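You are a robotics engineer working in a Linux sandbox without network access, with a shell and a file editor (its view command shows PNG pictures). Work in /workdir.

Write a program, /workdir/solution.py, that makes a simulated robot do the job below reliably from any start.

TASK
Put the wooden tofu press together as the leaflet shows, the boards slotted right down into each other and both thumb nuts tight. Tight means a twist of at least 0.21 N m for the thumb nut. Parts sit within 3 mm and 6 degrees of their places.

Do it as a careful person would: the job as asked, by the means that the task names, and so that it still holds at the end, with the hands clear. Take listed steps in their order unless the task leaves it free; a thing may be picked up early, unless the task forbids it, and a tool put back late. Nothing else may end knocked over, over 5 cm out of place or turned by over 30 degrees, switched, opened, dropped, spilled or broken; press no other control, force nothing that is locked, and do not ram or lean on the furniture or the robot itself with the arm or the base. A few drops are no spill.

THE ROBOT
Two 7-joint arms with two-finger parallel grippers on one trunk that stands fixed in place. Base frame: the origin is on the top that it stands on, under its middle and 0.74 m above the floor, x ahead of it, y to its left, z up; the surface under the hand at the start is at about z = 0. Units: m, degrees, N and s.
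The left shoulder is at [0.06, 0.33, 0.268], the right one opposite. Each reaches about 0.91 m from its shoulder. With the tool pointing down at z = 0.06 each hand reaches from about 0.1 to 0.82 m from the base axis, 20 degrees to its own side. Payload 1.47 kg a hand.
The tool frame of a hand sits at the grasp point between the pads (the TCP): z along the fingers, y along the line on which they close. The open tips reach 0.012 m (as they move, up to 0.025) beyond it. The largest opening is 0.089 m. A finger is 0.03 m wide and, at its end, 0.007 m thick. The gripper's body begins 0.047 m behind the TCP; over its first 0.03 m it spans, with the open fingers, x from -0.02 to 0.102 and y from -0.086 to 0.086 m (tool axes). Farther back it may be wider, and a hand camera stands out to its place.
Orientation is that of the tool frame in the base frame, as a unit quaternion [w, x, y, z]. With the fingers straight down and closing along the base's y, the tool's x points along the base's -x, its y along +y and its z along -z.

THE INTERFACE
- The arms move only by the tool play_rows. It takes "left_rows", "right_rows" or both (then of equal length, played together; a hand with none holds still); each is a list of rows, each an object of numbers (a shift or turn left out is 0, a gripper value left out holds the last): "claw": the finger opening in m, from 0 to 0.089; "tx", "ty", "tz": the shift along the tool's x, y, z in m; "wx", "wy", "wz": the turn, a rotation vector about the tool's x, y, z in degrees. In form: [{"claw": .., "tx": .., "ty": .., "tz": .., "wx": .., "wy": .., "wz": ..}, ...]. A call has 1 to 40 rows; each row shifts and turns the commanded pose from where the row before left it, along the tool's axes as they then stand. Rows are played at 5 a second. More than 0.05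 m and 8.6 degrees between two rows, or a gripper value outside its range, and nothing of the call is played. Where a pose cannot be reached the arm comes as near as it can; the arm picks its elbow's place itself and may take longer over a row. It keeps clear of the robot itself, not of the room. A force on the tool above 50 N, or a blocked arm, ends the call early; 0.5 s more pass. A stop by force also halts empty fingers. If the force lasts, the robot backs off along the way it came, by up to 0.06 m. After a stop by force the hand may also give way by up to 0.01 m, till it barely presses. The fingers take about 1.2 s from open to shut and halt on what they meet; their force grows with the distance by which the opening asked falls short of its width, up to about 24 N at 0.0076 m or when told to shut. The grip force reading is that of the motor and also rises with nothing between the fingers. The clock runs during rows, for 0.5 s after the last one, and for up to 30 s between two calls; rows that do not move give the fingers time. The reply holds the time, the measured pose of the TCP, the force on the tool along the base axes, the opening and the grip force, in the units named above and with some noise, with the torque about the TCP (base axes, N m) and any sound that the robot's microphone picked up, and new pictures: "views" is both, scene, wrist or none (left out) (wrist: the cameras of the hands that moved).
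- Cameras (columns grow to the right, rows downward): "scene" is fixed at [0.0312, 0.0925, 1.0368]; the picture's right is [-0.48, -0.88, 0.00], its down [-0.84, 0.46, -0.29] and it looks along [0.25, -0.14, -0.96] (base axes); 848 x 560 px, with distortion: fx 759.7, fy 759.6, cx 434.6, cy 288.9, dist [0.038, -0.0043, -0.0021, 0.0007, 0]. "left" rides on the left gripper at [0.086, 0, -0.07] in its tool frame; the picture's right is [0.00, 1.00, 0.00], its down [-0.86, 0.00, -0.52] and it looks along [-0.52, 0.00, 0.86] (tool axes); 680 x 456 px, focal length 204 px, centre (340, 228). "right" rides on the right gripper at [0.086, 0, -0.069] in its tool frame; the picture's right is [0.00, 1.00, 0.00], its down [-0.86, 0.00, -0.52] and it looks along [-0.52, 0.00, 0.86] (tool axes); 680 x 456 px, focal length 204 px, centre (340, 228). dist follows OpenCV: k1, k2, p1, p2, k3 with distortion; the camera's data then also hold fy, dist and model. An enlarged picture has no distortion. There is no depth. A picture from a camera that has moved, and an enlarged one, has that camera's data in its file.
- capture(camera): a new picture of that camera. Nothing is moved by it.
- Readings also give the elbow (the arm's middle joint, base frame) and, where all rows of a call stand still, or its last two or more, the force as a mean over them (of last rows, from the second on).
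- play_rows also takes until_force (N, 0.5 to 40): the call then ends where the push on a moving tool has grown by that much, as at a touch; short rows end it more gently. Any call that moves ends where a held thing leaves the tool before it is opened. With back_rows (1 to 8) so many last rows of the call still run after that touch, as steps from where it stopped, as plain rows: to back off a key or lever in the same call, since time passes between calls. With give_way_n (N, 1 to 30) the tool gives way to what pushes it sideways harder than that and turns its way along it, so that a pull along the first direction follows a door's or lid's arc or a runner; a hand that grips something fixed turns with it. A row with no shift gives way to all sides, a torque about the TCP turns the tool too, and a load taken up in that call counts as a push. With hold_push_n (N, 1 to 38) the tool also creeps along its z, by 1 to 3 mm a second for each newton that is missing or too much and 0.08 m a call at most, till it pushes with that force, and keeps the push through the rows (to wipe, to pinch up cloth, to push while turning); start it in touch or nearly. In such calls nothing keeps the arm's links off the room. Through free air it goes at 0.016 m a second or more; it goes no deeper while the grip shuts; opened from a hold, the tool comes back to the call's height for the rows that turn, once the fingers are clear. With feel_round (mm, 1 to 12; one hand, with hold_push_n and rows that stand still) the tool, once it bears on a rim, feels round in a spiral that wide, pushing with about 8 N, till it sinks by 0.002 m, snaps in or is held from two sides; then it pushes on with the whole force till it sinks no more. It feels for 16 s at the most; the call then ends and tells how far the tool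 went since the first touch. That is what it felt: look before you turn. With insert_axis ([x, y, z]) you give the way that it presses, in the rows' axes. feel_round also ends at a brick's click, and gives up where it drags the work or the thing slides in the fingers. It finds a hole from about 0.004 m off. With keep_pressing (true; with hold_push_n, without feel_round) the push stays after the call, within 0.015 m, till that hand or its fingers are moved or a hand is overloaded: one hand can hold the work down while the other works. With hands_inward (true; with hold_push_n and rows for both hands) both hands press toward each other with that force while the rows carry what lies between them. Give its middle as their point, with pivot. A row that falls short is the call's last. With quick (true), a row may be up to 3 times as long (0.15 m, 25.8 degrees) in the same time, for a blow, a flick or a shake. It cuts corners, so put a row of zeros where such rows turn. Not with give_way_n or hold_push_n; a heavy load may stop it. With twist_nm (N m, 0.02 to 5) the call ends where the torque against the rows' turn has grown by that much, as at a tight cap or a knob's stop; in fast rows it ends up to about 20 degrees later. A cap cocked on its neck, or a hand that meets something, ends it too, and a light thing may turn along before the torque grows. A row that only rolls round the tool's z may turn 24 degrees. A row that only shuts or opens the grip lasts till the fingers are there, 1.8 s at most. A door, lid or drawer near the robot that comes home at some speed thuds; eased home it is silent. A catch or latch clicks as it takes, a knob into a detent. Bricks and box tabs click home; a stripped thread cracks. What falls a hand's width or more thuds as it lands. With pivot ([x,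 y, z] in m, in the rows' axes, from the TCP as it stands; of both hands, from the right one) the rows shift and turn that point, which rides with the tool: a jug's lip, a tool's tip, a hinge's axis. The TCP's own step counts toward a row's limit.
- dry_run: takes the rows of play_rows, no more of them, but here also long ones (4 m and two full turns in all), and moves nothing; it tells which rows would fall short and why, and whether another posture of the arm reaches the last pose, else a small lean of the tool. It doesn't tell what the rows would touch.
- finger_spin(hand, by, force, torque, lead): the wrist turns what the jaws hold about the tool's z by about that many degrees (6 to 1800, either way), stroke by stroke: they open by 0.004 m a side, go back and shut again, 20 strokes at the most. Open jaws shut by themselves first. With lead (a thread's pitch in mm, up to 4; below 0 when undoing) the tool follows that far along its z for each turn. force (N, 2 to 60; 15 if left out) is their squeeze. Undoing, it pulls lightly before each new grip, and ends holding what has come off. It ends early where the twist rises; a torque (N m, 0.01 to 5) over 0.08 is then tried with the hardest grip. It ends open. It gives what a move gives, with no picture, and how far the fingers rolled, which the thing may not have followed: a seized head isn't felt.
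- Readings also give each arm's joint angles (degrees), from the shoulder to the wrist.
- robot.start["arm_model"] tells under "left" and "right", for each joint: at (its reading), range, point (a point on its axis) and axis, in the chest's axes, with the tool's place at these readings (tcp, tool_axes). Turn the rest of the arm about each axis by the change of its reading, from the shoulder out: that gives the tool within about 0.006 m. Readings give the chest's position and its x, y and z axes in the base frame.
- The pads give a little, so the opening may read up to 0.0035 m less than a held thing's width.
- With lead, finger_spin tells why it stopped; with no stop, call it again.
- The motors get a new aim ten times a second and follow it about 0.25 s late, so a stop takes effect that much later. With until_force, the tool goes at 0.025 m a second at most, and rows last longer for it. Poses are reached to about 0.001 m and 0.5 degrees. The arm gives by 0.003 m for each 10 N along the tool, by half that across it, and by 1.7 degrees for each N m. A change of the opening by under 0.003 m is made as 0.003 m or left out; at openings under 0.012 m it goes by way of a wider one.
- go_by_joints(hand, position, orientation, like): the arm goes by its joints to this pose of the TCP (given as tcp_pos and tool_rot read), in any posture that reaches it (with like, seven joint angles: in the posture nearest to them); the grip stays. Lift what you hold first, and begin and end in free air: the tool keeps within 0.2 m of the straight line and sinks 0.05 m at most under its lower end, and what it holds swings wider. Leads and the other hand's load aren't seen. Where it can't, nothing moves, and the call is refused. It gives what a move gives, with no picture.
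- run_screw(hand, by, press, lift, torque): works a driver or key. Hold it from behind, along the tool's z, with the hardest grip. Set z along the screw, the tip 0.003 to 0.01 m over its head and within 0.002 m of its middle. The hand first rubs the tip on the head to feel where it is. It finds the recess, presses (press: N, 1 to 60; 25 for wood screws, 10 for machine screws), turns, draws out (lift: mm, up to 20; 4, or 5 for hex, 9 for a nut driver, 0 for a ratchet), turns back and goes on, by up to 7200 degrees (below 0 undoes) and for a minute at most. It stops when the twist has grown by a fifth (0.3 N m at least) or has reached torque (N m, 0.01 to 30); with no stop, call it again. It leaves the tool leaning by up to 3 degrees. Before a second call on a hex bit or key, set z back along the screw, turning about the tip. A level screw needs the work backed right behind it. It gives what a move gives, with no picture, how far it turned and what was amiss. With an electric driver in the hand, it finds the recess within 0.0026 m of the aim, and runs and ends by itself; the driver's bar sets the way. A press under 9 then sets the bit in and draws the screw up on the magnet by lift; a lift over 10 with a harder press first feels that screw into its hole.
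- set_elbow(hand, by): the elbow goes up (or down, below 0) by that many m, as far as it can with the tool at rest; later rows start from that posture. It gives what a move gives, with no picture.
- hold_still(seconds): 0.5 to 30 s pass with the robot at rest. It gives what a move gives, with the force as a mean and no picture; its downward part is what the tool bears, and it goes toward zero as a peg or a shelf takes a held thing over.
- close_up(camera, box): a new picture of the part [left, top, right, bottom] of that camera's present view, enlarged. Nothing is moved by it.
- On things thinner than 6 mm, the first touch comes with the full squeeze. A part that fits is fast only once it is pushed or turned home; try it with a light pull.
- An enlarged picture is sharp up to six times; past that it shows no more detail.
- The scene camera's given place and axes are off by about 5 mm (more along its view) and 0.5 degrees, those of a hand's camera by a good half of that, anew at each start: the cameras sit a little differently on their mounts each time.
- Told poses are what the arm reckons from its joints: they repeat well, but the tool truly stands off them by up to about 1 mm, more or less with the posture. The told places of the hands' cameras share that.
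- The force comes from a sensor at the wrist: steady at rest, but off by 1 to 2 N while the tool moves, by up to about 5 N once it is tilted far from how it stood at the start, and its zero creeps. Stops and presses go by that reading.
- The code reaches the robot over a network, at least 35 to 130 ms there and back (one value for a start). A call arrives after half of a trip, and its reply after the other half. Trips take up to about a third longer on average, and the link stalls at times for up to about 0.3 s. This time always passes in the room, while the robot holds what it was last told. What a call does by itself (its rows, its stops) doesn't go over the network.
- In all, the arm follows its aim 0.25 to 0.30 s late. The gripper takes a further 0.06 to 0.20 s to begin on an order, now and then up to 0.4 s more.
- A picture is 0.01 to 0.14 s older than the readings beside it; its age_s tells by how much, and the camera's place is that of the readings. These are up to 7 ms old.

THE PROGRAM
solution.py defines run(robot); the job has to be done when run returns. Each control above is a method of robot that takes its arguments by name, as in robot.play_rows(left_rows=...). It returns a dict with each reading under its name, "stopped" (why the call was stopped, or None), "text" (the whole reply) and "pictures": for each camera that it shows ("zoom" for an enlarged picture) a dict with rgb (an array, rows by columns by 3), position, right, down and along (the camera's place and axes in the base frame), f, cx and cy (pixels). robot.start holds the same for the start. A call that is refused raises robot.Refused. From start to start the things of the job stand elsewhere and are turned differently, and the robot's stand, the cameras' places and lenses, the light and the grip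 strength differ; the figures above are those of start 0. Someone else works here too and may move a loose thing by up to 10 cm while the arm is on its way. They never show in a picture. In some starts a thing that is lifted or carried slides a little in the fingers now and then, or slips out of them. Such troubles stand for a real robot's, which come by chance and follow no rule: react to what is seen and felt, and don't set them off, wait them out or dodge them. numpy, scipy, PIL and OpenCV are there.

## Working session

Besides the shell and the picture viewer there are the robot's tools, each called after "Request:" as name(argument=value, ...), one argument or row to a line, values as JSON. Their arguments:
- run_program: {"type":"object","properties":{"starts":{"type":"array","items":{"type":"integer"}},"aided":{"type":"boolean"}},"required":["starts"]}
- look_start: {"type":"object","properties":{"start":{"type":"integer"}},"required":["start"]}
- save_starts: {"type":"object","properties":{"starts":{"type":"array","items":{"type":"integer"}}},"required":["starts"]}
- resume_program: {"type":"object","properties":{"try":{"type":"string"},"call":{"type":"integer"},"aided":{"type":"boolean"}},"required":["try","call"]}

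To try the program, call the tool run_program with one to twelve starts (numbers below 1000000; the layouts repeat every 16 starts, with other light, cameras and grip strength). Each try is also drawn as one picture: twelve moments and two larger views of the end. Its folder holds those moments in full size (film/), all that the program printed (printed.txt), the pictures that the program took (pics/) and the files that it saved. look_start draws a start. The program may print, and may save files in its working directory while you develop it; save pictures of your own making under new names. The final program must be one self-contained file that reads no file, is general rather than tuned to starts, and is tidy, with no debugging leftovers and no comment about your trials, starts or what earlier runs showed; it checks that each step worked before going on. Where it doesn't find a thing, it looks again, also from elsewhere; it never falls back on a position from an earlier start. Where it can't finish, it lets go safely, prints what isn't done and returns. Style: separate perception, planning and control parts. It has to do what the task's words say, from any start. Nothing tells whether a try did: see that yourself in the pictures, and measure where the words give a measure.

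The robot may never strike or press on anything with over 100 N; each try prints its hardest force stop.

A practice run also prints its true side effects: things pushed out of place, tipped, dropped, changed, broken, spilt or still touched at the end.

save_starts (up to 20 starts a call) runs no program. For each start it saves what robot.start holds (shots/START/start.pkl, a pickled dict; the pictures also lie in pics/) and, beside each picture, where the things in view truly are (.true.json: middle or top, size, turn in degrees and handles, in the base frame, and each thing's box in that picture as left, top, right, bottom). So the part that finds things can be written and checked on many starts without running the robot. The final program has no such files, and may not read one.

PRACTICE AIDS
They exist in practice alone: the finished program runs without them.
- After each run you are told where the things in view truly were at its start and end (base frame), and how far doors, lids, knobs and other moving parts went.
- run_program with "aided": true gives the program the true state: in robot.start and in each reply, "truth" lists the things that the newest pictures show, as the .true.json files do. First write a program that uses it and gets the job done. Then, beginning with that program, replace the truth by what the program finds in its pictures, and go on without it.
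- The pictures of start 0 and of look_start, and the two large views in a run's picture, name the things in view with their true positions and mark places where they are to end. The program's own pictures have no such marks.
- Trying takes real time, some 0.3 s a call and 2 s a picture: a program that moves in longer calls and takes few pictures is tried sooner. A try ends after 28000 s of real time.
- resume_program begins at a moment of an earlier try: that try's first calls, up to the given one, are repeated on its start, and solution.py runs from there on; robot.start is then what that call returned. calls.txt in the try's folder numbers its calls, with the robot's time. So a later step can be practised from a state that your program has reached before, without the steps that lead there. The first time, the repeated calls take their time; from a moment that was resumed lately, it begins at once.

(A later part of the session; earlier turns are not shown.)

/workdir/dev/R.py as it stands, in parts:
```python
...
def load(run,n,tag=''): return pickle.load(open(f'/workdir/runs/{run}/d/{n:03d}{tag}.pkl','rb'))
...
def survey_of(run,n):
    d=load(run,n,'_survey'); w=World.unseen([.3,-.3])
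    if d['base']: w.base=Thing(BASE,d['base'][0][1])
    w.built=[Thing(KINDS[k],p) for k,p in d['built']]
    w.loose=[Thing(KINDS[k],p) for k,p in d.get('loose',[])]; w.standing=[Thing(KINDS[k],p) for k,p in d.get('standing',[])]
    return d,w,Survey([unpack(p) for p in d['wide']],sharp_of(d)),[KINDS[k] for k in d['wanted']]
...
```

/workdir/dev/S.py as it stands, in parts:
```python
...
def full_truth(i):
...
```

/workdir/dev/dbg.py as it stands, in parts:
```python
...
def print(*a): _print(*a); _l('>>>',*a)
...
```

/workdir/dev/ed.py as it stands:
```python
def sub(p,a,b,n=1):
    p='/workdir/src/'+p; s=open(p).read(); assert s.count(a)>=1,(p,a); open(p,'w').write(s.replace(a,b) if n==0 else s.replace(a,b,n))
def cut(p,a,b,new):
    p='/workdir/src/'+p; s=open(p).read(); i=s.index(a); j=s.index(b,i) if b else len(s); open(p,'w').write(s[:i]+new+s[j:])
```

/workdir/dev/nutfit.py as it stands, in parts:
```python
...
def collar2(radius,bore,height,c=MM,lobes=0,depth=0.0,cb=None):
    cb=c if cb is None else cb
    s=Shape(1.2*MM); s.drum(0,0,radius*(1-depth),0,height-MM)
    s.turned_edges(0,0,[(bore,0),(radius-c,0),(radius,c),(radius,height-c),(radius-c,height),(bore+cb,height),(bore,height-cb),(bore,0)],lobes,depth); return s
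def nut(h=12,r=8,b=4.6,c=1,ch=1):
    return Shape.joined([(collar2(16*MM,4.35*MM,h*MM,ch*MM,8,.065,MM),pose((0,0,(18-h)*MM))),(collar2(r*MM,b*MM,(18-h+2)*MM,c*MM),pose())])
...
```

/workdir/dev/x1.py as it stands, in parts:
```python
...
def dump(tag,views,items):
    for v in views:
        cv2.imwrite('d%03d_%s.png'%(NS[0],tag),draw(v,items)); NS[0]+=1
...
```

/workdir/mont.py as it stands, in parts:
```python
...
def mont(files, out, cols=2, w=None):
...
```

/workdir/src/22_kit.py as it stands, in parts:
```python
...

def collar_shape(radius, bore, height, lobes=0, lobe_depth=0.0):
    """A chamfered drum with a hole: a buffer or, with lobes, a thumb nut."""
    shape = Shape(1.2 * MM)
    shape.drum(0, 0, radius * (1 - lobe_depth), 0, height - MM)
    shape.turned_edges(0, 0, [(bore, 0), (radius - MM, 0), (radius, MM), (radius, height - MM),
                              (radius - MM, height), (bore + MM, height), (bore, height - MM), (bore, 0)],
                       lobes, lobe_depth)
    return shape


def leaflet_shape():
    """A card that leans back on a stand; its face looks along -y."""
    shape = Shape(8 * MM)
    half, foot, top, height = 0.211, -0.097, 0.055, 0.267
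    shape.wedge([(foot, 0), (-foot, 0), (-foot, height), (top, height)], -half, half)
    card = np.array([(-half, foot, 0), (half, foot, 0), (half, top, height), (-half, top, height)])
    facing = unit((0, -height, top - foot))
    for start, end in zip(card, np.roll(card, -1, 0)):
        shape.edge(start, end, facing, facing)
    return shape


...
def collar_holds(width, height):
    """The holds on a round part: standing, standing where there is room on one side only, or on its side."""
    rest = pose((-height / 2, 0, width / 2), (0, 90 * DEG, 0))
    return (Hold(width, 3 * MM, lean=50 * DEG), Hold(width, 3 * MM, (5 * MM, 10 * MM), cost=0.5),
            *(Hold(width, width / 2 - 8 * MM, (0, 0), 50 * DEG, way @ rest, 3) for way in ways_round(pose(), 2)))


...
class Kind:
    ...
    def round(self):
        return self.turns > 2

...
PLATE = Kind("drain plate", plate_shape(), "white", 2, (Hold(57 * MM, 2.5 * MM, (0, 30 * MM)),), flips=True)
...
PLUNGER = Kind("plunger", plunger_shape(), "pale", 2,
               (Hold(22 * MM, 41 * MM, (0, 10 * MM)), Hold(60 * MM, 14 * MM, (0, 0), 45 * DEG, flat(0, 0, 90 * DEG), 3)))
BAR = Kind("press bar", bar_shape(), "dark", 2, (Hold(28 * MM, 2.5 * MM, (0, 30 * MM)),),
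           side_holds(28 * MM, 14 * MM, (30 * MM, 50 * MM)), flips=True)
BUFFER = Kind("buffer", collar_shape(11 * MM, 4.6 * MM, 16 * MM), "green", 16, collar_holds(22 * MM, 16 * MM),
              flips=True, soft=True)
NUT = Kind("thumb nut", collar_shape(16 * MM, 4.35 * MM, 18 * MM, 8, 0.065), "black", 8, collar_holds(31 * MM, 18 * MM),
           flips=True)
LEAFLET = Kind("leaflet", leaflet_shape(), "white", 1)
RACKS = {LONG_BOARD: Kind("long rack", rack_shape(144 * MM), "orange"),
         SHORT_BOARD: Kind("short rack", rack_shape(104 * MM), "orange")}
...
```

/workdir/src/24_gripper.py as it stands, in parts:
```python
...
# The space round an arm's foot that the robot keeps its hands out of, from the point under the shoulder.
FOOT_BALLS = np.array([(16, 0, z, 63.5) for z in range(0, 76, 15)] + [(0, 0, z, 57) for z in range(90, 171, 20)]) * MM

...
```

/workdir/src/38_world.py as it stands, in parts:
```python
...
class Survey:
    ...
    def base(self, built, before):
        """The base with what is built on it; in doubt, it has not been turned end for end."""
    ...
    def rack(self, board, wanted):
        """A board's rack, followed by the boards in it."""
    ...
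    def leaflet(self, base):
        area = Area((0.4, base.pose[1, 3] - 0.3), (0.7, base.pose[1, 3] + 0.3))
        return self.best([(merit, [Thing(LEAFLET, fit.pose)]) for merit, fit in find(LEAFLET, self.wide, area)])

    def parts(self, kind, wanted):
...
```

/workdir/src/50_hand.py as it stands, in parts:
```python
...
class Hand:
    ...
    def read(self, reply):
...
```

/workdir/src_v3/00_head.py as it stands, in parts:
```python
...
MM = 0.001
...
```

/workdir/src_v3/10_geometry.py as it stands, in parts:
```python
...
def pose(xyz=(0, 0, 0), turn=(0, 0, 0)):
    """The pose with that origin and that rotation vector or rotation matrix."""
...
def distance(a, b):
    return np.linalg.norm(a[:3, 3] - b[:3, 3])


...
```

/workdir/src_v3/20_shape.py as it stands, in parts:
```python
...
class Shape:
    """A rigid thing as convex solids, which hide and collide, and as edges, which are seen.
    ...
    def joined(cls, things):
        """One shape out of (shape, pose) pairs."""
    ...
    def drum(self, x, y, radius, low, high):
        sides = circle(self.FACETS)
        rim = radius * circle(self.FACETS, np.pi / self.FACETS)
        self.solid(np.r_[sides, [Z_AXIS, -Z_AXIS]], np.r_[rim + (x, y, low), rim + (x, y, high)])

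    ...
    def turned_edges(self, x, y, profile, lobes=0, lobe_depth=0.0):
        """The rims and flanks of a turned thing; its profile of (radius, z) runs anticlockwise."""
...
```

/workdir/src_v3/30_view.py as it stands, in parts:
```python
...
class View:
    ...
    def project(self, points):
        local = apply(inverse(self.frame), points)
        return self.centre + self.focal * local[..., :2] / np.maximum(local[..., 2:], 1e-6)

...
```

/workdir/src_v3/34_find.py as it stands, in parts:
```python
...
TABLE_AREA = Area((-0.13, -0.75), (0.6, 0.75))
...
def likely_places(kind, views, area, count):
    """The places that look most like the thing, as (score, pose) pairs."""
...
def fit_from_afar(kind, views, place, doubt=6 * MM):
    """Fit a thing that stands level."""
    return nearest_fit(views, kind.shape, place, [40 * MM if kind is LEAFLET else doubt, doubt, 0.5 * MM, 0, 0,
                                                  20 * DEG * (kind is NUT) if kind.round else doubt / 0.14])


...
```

View /workdir/pics/a.png

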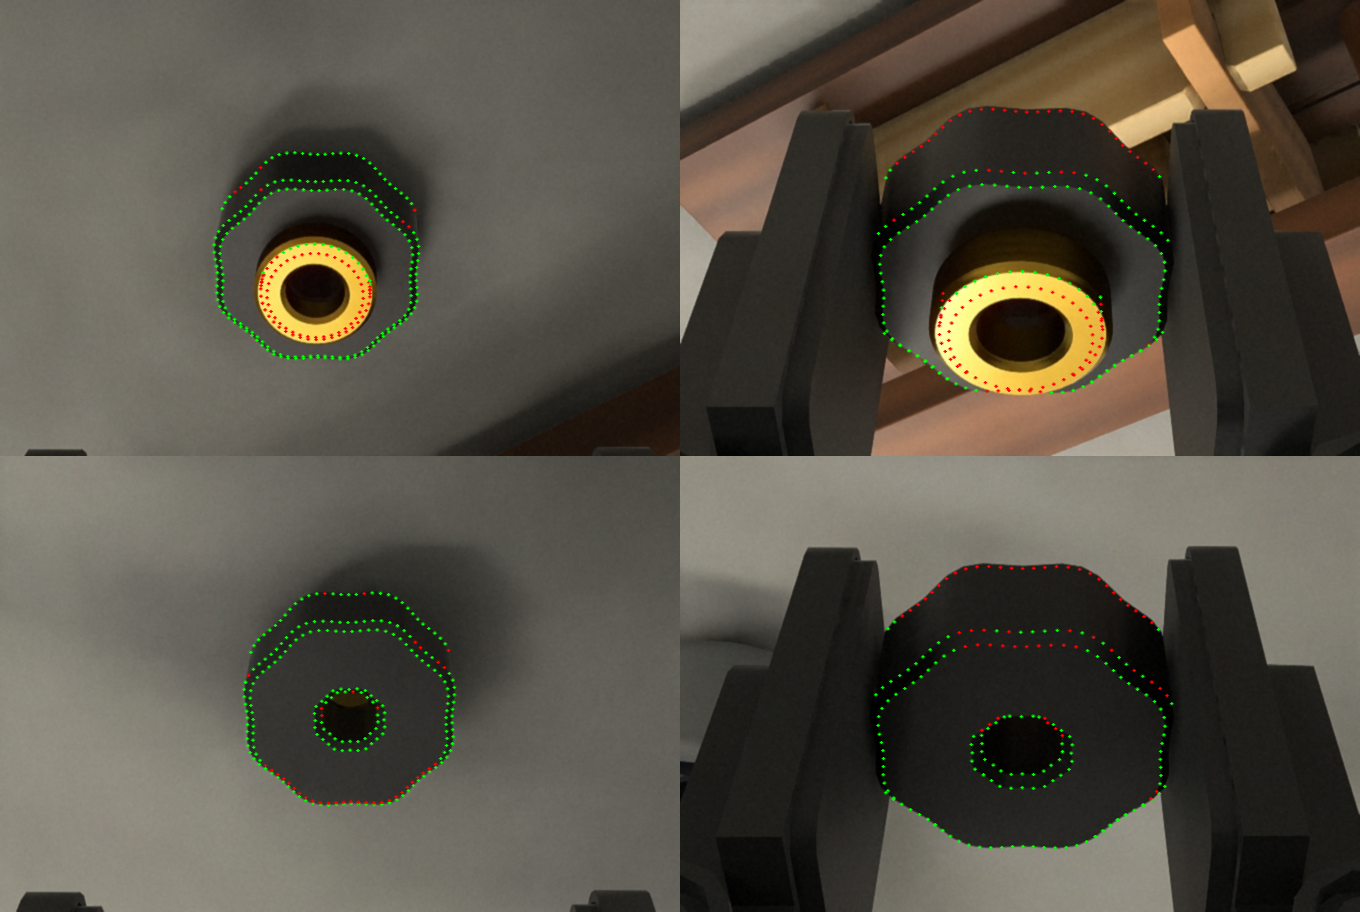

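```bash
cd /workdir; sed -i 's/s.turned_edges(0,0,\[(bore,0),(radius-c,0)/s.turned_edges(0,0,[(bore,cb),(bore+cb,0),(radius-c,0)/; s/def nut(h=12,r=8,b=4.6,c=1,ch=1)/def nut(h=12.6,r=8.8,b=4.1,c=.8,ch=1)/; s/dict(h=.*)).items/dict(h=(12.4,12.5,12.6,12.7,12.8),r=(8.6,8.8,9,9.2),b=(3.8,4,4.2,4.4),c=(.6,.8,1),ch=(.9,1,1.1)).items/' dev/nutfit.py; python3 dev/nutfit.py
```

```text
h [(12.4, 0.639, 0.906), (12.5, 0.639, 0.907), (12.6, 0.681, 0.907), (12.7, 0.699, 0.906), (12.8, 0.652, 0.855)]
r [(8.6, 0.637, 0.907), (8.8, 0.681, 0.907), (9, 0.823, 0.907), (9.2, 0.819, 0.907)]
b [(3.8, 0.664, 0.907), (4, 0.666, 0.907), (4.2, 0.707, 0.907), (4.4, 0.689, 0.907)]
c [(0.6, 0.681, 0.907), (0.8, 0.681, 0.907), (1, 0.735, 0.907)]
ch [(0.9, 0.625, 0.838), (1, 0.681, 0.907), (1.1, 0.672, 0.903)]
[-0.7 -0.3  0.1] 0.7625 0.7206632023544802
[-0.3  0.   0.3] 0.6644295302013423 0.6200366021803297
[ 0.2  0.4 -0.1] 0.644927536231884 0.5748250047641612
[-0.5  0.2  0.2] 0.6630434782608695 0.5928467776883569
[ 0.1 -0.7 -0.3] 0.6702898550724637 0.5770030402410602
[-0.1 -0.3 -0.1] 0.854251012145749 0.8377397246136745
[-0.1  0.4  0.2] 0.9429824561403509 0.9337740043035552
[-0.2 -0.  -0.1] 0.8461538461538461 0.7920812017538035
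[ 0.1 -0.4 -0. ] 0.9326923076923077 0.9059286555909497
[ 0.2 -0.3  0. ] 0.9567307692307693 0.9476147358915061
```

```bash
cd /workdir; sed -i 's/def nut(h=12.6,r=8.8,b=4.1,c=.8,ch=1)/def nut(h=12.6,r=9,b=4.1,c=1,ch=1)/; s/dict(h=.*)).items/dict(h=(12.5,12.6,12.7),r=(8.9,9,9.1,9.2),b=(3.6,3.8,4,4.2,4.35),c=(.8,.9,1)).items/' dev/nutfit.py; python3 dev/nutfit.py | head -4
```

```text
h [(12.5, 0.777, 0.907), (12.6, 0.744, 0.907), (12.7, 0.705, 0.906)]
r [(8.9, 0.746, 0.907), (9, 0.744, 0.907), (9.1, 0.756, 0.907), (9.2, 0.802, 0.907)]
b [(3.6, 0.683, 0.907), (3.8, 0.678, 0.907), (4, 0.733, 0.907), (4.2, 0.709, 0.907), (4.35, 0.665, 0.907)]
c [(0.8, 0.823, 0.907), (0.9, 0.776, 0.907), (1, 0.744, 0.907)]
```

```bash
cd /workdir; rm -rf src_v4; cp -r src src_v4; python3 - <<'EOF'
exec(open('/workdir/dev/ed.py').read())
cut('22_kit.py','def collar_shape','def leaflet_shape','''def collar_shape(radius, bore, height, chamfer=MM, lobes=0, lobe_depth=0.0):
    """A chamfered drum with a hole."""
    shape = Shape(1.2 * MM)
    shape.drum(0, 0, radius * (1 - lobe_depth), 0, height - chamfer)
    foot = [(bore, chamfer), (bore + chamfer, 0), (radius - chamfer, 0), (radius, chamfer)]
    shape.turned_edges(0, 0, foot + [(r, height - z) for r, z in reversed(foot)] + foot[:1], lobes, lobe_depth)
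    return shape


def nut_shape():
    """A lobed head on a brass boss."""
    head, boss = collar_shape(16 * MM, 4.35 * MM, 12.5 * MM, MM, 8, 0.065), collar_shape(9 * MM, 4.2 * MM, 8 * MM, 0.8 * MM)
    return Shape.joined([(head, pose((0, 0, 5.5 * MM))), (boss, pose())])


''')
sub('22_kit.py','collar_shape(16 * MM, 4.35 * MM, 18 * MM, 8, 0.065), "black", 8, collar_holds(31 * MM, 18 * MM),\n           flips=True)','nut_shape(), "black", 8, collar_holds(31 * MM, 18 * MM))')
sub('24_gripper.py','[(0, 0, z, 57) for z in range(90, 171, 20)]','[(0, 0, z, 72) for z in range(110, 291, 20)]')
EOF
cat > dev/t1.py <<'EOF'
exec(open('/workdir/dev/R.py').read())
ims=[]
for n in (172,196,197):
    d,w,s,wanted=survey_of('042_start73',n)
    b=s.base(w.built,w.base)
    for score,place in likely_places(NUT,s.sharp,TABLE_AREA,8):
        f=fit_from_afar(NUT,s.sharp,place); print(n,(place[:2,3]/MM).round(),'score %.2f sup %.2f n %d merit %.2f'%(score,f.support,f.count,score*f.support**2))
    for v in s.bare:
        for p in ((.377,-.298,.01),(.208,.628,.01),(.110,-.255,.01)):
            c=np.clip(v.project(np.array(p)).astype(int),50,v.size-50); ims.append(cv2.resize(np.clip(v.rgb[c[1]-50:c[1]+50,c[0]-50:c[0]+50,::-1],0,255).astype(np.uint8),(220,220),interpolation=cv2.INTER_CUBIC))
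mont(ims,'pics/a.png',6)
EOF
python3 dev/t1.py
```

```text
172 [ 110. -258.] score 0.43 sup 0.97 n 246 merit 0.41
172 [208. 630.] score 0.36 sup 0.77 n 194 merit 0.21
172 [315. 202.] score 0.33 sup 0.49 n 122 merit 0.08
172 [218. 713.] score 0.31 sup 0.59 n 149 merit 0.11
172 [302. 520.] score 0.27 sup 0.60 n 158 merit 0.10
172 [305. 460.] score 0.27 sup 0.73 n 185 merit 0.14
172 [ -10. -308.] score 0.27 sup 0.29 n 76 merit 0.02
172 [218. 275.] score 0.27 sup 0.58 n 148 merit 0.09
196 [208. 630.] score 0.37 sup 0.73 n 184 merit 0.20
196 [315. 202.] score 0.34 sup 0.48 n 119 merit 0.08
196 [215. 713.] score 0.32 sup 0.47 n 119 merit 0.07
196 [ -3. 288.] score 0.28 sup 0.34 n 90 merit 0.03
196 [302. 518.] score 0.27 sup 0.59 n 154 merit 0.10
196 [215. 270.] score 0.27 sup 0.58 n 146 merit 0.09
196 [ 378. -300.] score 0.26 sup 0.91 n 223 merit 0.22
196 [305. 460.] score 0.26 sup 0.72 n 183 merit 0.14
197 [210. 630.] score 0.43 sup 0.77 n 197 merit 0.25
197 [310. 475.] score 0.37 sup 0.77 n 197 merit 0.22
197 [220. 268.] score 0.34 sup 0.60 n 152 merit 0.12
197 [ 378. -298.] score 0.31 sup 0.95 n 233 merit 0.28
197 [532. 322.] score 0.30 sup 0.42 n 104 merit 0.05
197 [218. 708.] score 0.30 sup 0.44 n 113 merit 0.06
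197 [308. 502.] score 0.28 sup 0.58 n 143 merit 0.09
197 [532. 443.] score 0.25 sup 0.47 n 119 merit 0.06
```

View /workdir/pics/a.png

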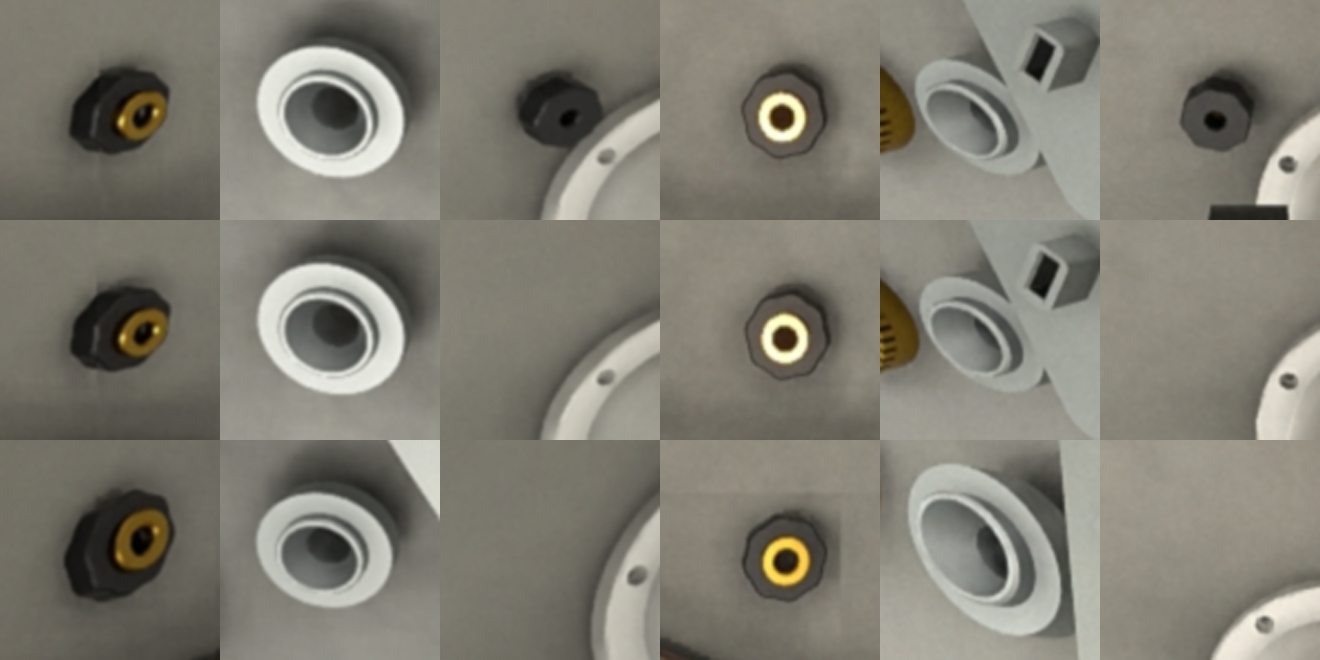

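```bash
cd /workdir; ls runs/*/d/*_survey.pkl | wc -l; cat > dev/t2.py <<'EOF'
exec(open('/workdir/dev/R.py').read())
files=sorted(glob.glob('/workdir/runs/03[4-9]*/d/001_survey.pkl')+glob.glob('/workdir/runs/04*/d/001_survey.pkl'))+['/workdir/runs/042_start73/d/%d_survey.pkl'%n for n in (172,196,197,199,202)]
files=files[int(sys.argv[1])::2]; out=[]
for f in files:
    run,n=f.split('/')[-3],int(f.split('/')[-1][:3])
    try: d,w,s,wanted=survey_of(run,n)
    except Exception as e: print(run,e); continue
    T=[np.array(t['centre']) for t in full_truth(int(run.split('start')[1])%16) if t['name']=='thumb nut']+[np.array((.377,-.298,0))]*(n>1)
    b=s.base(w.built,w.base)
    if not b: continue
    s.leaflet(b)
    for board in RACKS: s.rack(board,wanted.count(board))
    for kind in (PLUNGER,BAR,PLATE,BUFFER):
        if kind in wanted: s.parts(kind,wanted.count(kind))
    raw=[v.colours['black'] for v in s.sharp]
    for mode in (0,5):
        for v,r in zip(s.sharp,raw): v.colours['black']=cv2.morphologyEx(r,cv2.MORPH_CLOSE,np.ones((mode,mode),np.uint8)) if mode else r
        for rank,(score,place) in enumerate(likely_places(NUT,s.sharp,TABLE_AREA,10)):
            fs=[fit_from_afar(NUT,[v],place) for v in s.sharp]; fn=max(zip(fs,s.sharp),key=lambda p:p[0].count*p[0].support/distance(p[1].frame,place))[0]
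            true=min(np.linalg.norm((t-place[:3,3])[:2]) for t in T)<.02
            out.append((run,n,mode,rank,true,score,fn.support,[(f.support,f.count) for f in fs],distance(fs[0].pose,fs[1].pose),place[:2,3]))
pickle.dump(out,open('/tmp/t2_%s.pkl'%sys.argv[1],'wb'))
EOF
export OMP_NUM_THREADS=1; time (python3 dev/t2.py 0 & python3 dev/t2.py 1; wait)
```

```text
121
real	3m20.549s
user	6m28.619s
sys	0m0.907s
```

```bash
cd /workdir; cat > dev/t3.py <<'EOF'
import pickle,numpy as np
np.set_printoptions(precision=2,suppress=True,linewidth=200)
O=pickle.load(open('/tmp/t2_0.pkl','rb'))+pickle.load(open('/tmp/t2_1.pkl','rb'))
def both(o):
    s=[(a,n) for a,n in o[7] if n>30]; return min(a for a,n in s) if s else 0
for mode in (0,5):
    T=[o for o in O if o[2]==mode and o[4]]; F=[o for o in O if o[2]==mode and not o[4]]
    print('mode',mode,len(T),len(F))
    for name,m in (('score',lambda o:o[5]),('sup',lambda o:o[6]),('minsup',both),('now',lambda o:o[5]*o[6]**2),('s4',lambda o:o[5]*o[6]**4),('both',lambda o:o[5]*o[6]**2*both(o)**2)):
        print(name,'true',np.sort([m(o) for o in T])[:12],'false',np.sort([m(o) for o in F])[::-1][:10])
    print('ranks',sorted(o[3] for o in T)[-12:])
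    for o in sorted(T,key=lambda o:o[5]*o[6]**4)[:9]: print(o[:4],'%.2f %.2f'%o[5:7],np.array(o[7]).ravel(),'%.3f'%o[8],o[9])
    for o in sorted(F,key=lambda o:-o[5]*o[6]**4)[:6]: print('F',o[:4],'%.2f %.2f'%o[5:7],np.array(o[7]).ravel(),'%.3f'%o[8],o[9])
EOF
python3 dev/t3.py
```

```text
mode 0 74 316
score true [0.25 0.26 0.26 0.26 0.31 0.34 0.4  0.4  0.4  0.4  0.41 0.41] false [0.55 0.54 0.48 0.47 0.46 0.45 0.45 0.44 0.44 0.43]
sup true [0.76 0.81 0.84 0.85 0.86 0.86 0.87 0.87 0.87 0.87 0.89 0.89] false [0.78 0.77 0.77 0.77 0.77 0.76 0.76 0.75 0.75 0.74]
minsup true [0.76 0.77 0.77 0.78 0.78 0.79 0.79 0.79 0.8  0.8  0.81 0.81] false [0.74 0.74 0.72 0.71 0.7  0.7  0.7  0.68 0.68 0.68]
now true [0.15 0.21 0.21 0.22 0.28 0.3  0.3  0.31 0.32 0.33 0.33 0.35] false [0.25 0.22 0.22 0.22 0.22 0.22 0.22 0.21 0.21 0.21]
s4 true [0.09 0.17 0.18 0.18 0.21 0.22 0.23 0.24 0.25 0.26 0.26 0.26] false [0.15 0.13 0.13 0.13 0.13 0.13 0.13 0.12 0.12 0.11]
both true [0.09 0.14 0.14 0.15 0.17 0.21 0.22 0.23 0.23 0.23 0.24 0.24] false [0.1  0.1  0.1  0.09 0.09 0.08 0.08 0.07 0.07 0.07]
ranks [2, 2, 2, 2, 2, 2, 3, 3, 4, 6, 6, 8]
('042_start73', 199, 0, 4) 0.26 0.76 [  0.85 225.     0.76 194.  ] 0.005 [ 0.38 -0.3 ]
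('042_start73', 202, 0, 6) 0.26 0.90 [  0.81 206.     0.9  221.  ] 0.005 [ 0.38 -0.3 ]
('042_start73', 196, 0, 6) 0.26 0.91 [  0.84 213.     0.91 223.  ] 0.005 [ 0.38 -0.3 ]
('042_start73', 172, 0, 8) 0.25 0.92 [  0.8  204.     0.92 226.  ] 0.005 [ 0.38 -0.3 ]
('037_start78', 1, 0, 1) 0.48 0.81 [  0.     0.     0.81 207.  ] 0.001 [ 0.1  -0.25]
('036_start40', 1, 0, 2) 0.45 0.84 [  0.84 213.     0.84 214.  ] 0.002 [ 0.1  -0.01]
('036_start36', 1, 0, 2) 0.40 0.87 [  0.9  143.     0.87 219.  ] 0.001 [ 0.32 -0.38]
('036_start47', 1, 0, 1) 0.45 0.85 [  0.89 240.     0.85 215.  ] 0.000 [ 0.12 -0.46]
('042_start73', 197, 0, 3) 0.31 0.95 [  0.77 197.     0.95 233.  ] 0.004 [ 0.38 -0.3 ]
F ('042_start73', 197, 0, 0) 0.43 0.77 [  0.77 197.     0.55 145.  ] 0.002 [0.21 0.63]
F ('042_start73', 197, 0, 1) 0.37 0.77 [  0.77 197.     0.45 110.  ] 0.004 [0.31 0.48]
F ('042_start89', 1, 0, 2) 0.37 0.77 [  0.77 193.     0.23  63.  ] 0.015 [0.21 0.63]
F ('037_start79', 1, 0, 2) 0.36 0.78 [  0.78 194.     0.46 127.  ] 0.014 [0.21 0.63]
F ('042_start73', 1, 0, 2) 0.38 0.76 [  0.76 191.     0.67 183.  ] 0.005 [0.21 0.63]
F ('042_start73', 172, 0, 1) 0.36 0.77 [  0.77 194.     0.58 160.  ] 0.011 [0.21 0.63]
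mode 5 74 316
score true [0.28 0.3  0.3  0.3  0.34 0.39 0.43 0.43 0.44 0.44 0.45 0.45] false [0.56 0.55 0.5  0.49 0.48 0.47 0.46 0.46 0.46 0.45]
sup true [0.76 0.81 0.84 0.85 0.86 0.86 0.87 0.87 0.87 0.87 0.89 0.89] false [0.78 0.77 0.77 0.77 0.77 0.76 0.76 0.75 0.75 0.74]
minsup true [0.76 0.77 0.78 0.78 0.78 0.79 0.79 0.79 0.8  0.8  0.81 0.81] false [0.74 0.74 0.72 0.71 0.7  0.7  0.7  0.68 0.68 0.68]
now true [0.16 0.24 0.25 0.25 0.3  0.33 0.33 0.34 0.35 0.35 0.36 0.37] false [0.26 0.24 0.23 0.22 0.22 0.22 0.21 0.21 0.21 0.21]
s4 true [0.09 0.19 0.2  0.21 0.23 0.23 0.25 0.26 0.27 0.28 0.28 0.28] false [0.15 0.14 0.13 0.13 0.13 0.13 0.13 0.12 0.12 0.11]
both true [0.09 0.16 0.16 0.17 0.18 0.23 0.23 0.25 0.25 0.26 0.26 0.26] false [0.1  0.1  0.1  0.1  0.1  0.08 0.08 0.08 0.08 0.08]
ranks [2, 2, 2, 2, 2, 2, 2, 2, 4, 4, 5, 5]
('042_start73', 199, 5, 5) 0.28 0.76 [  0.85 225.     0.76 194.  ] 0.005 [ 0.38 -0.3 ]
('042_start73', 202, 5, 4) 0.30 0.90 [  0.81 206.     0.9  221.  ] 0.005 [ 0.38 -0.3 ]
('042_start73', 196, 5, 4) 0.30 0.91 [  0.84 213.     0.91 223.  ] 0.005 [ 0.38 -0.3 ]
('042_start73', 172, 5, 5) 0.30 0.92 [  0.8  204.     0.92 226.  ] 0.005 [ 0.38 -0.3 ]
('037_start78', 1, 5, 1) 0.52 0.81 [  0.     0.     0.81 207.  ] 0.001 [ 0.1  -0.25]
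('036_start40', 1, 5, 1) 0.47 0.84 [  0.84 213.     0.84 214.  ] 0.002 [ 0.1  -0.01]
('036_start36', 1, 5, 1) 0.43 0.87 [  0.9  143.     0.87 219.  ] 0.001 [ 0.32 -0.38]
('036_start47', 1, 5, 1) 0.48 0.85 [  0.89 240.     0.85 215.  ] 0.000 [ 0.12 -0.46]
('042_start73', 197, 5, 2) 0.34 0.95 [  0.78 198.     0.95 233.  ] 0.004 [ 0.38 -0.3 ]
F ('042_start73', 197, 5, 0) 0.44 0.77 [  0.77 197.     0.55 145.  ] 0.002 [0.21 0.63]
F ('042_start73', 197, 5, 1) 0.40 0.77 [  0.77 197.     0.45 110.  ] 0.004 [0.31 0.48]
F ('042_start73', 1, 5, 2) 0.38 0.76 [  0.76 191.     0.67 183.  ] 0.005 [0.21 0.63]
F ('042_start89', 1, 5, 2) 0.37 0.77 [  0.77 193.     0.23  63.  ] 0.015 [0.21 0.63]
F ('037_start79', 1, 5, 2) 0.36 0.78 [  0.78 194.     0.46 127.  ] 0.014 [0.21 0.63]
F ('042_start73', 172, 5, 1) 0.36 0.77 [  0.77 194.     0.58 160.  ] 0.011 [0.21 0.63]
```

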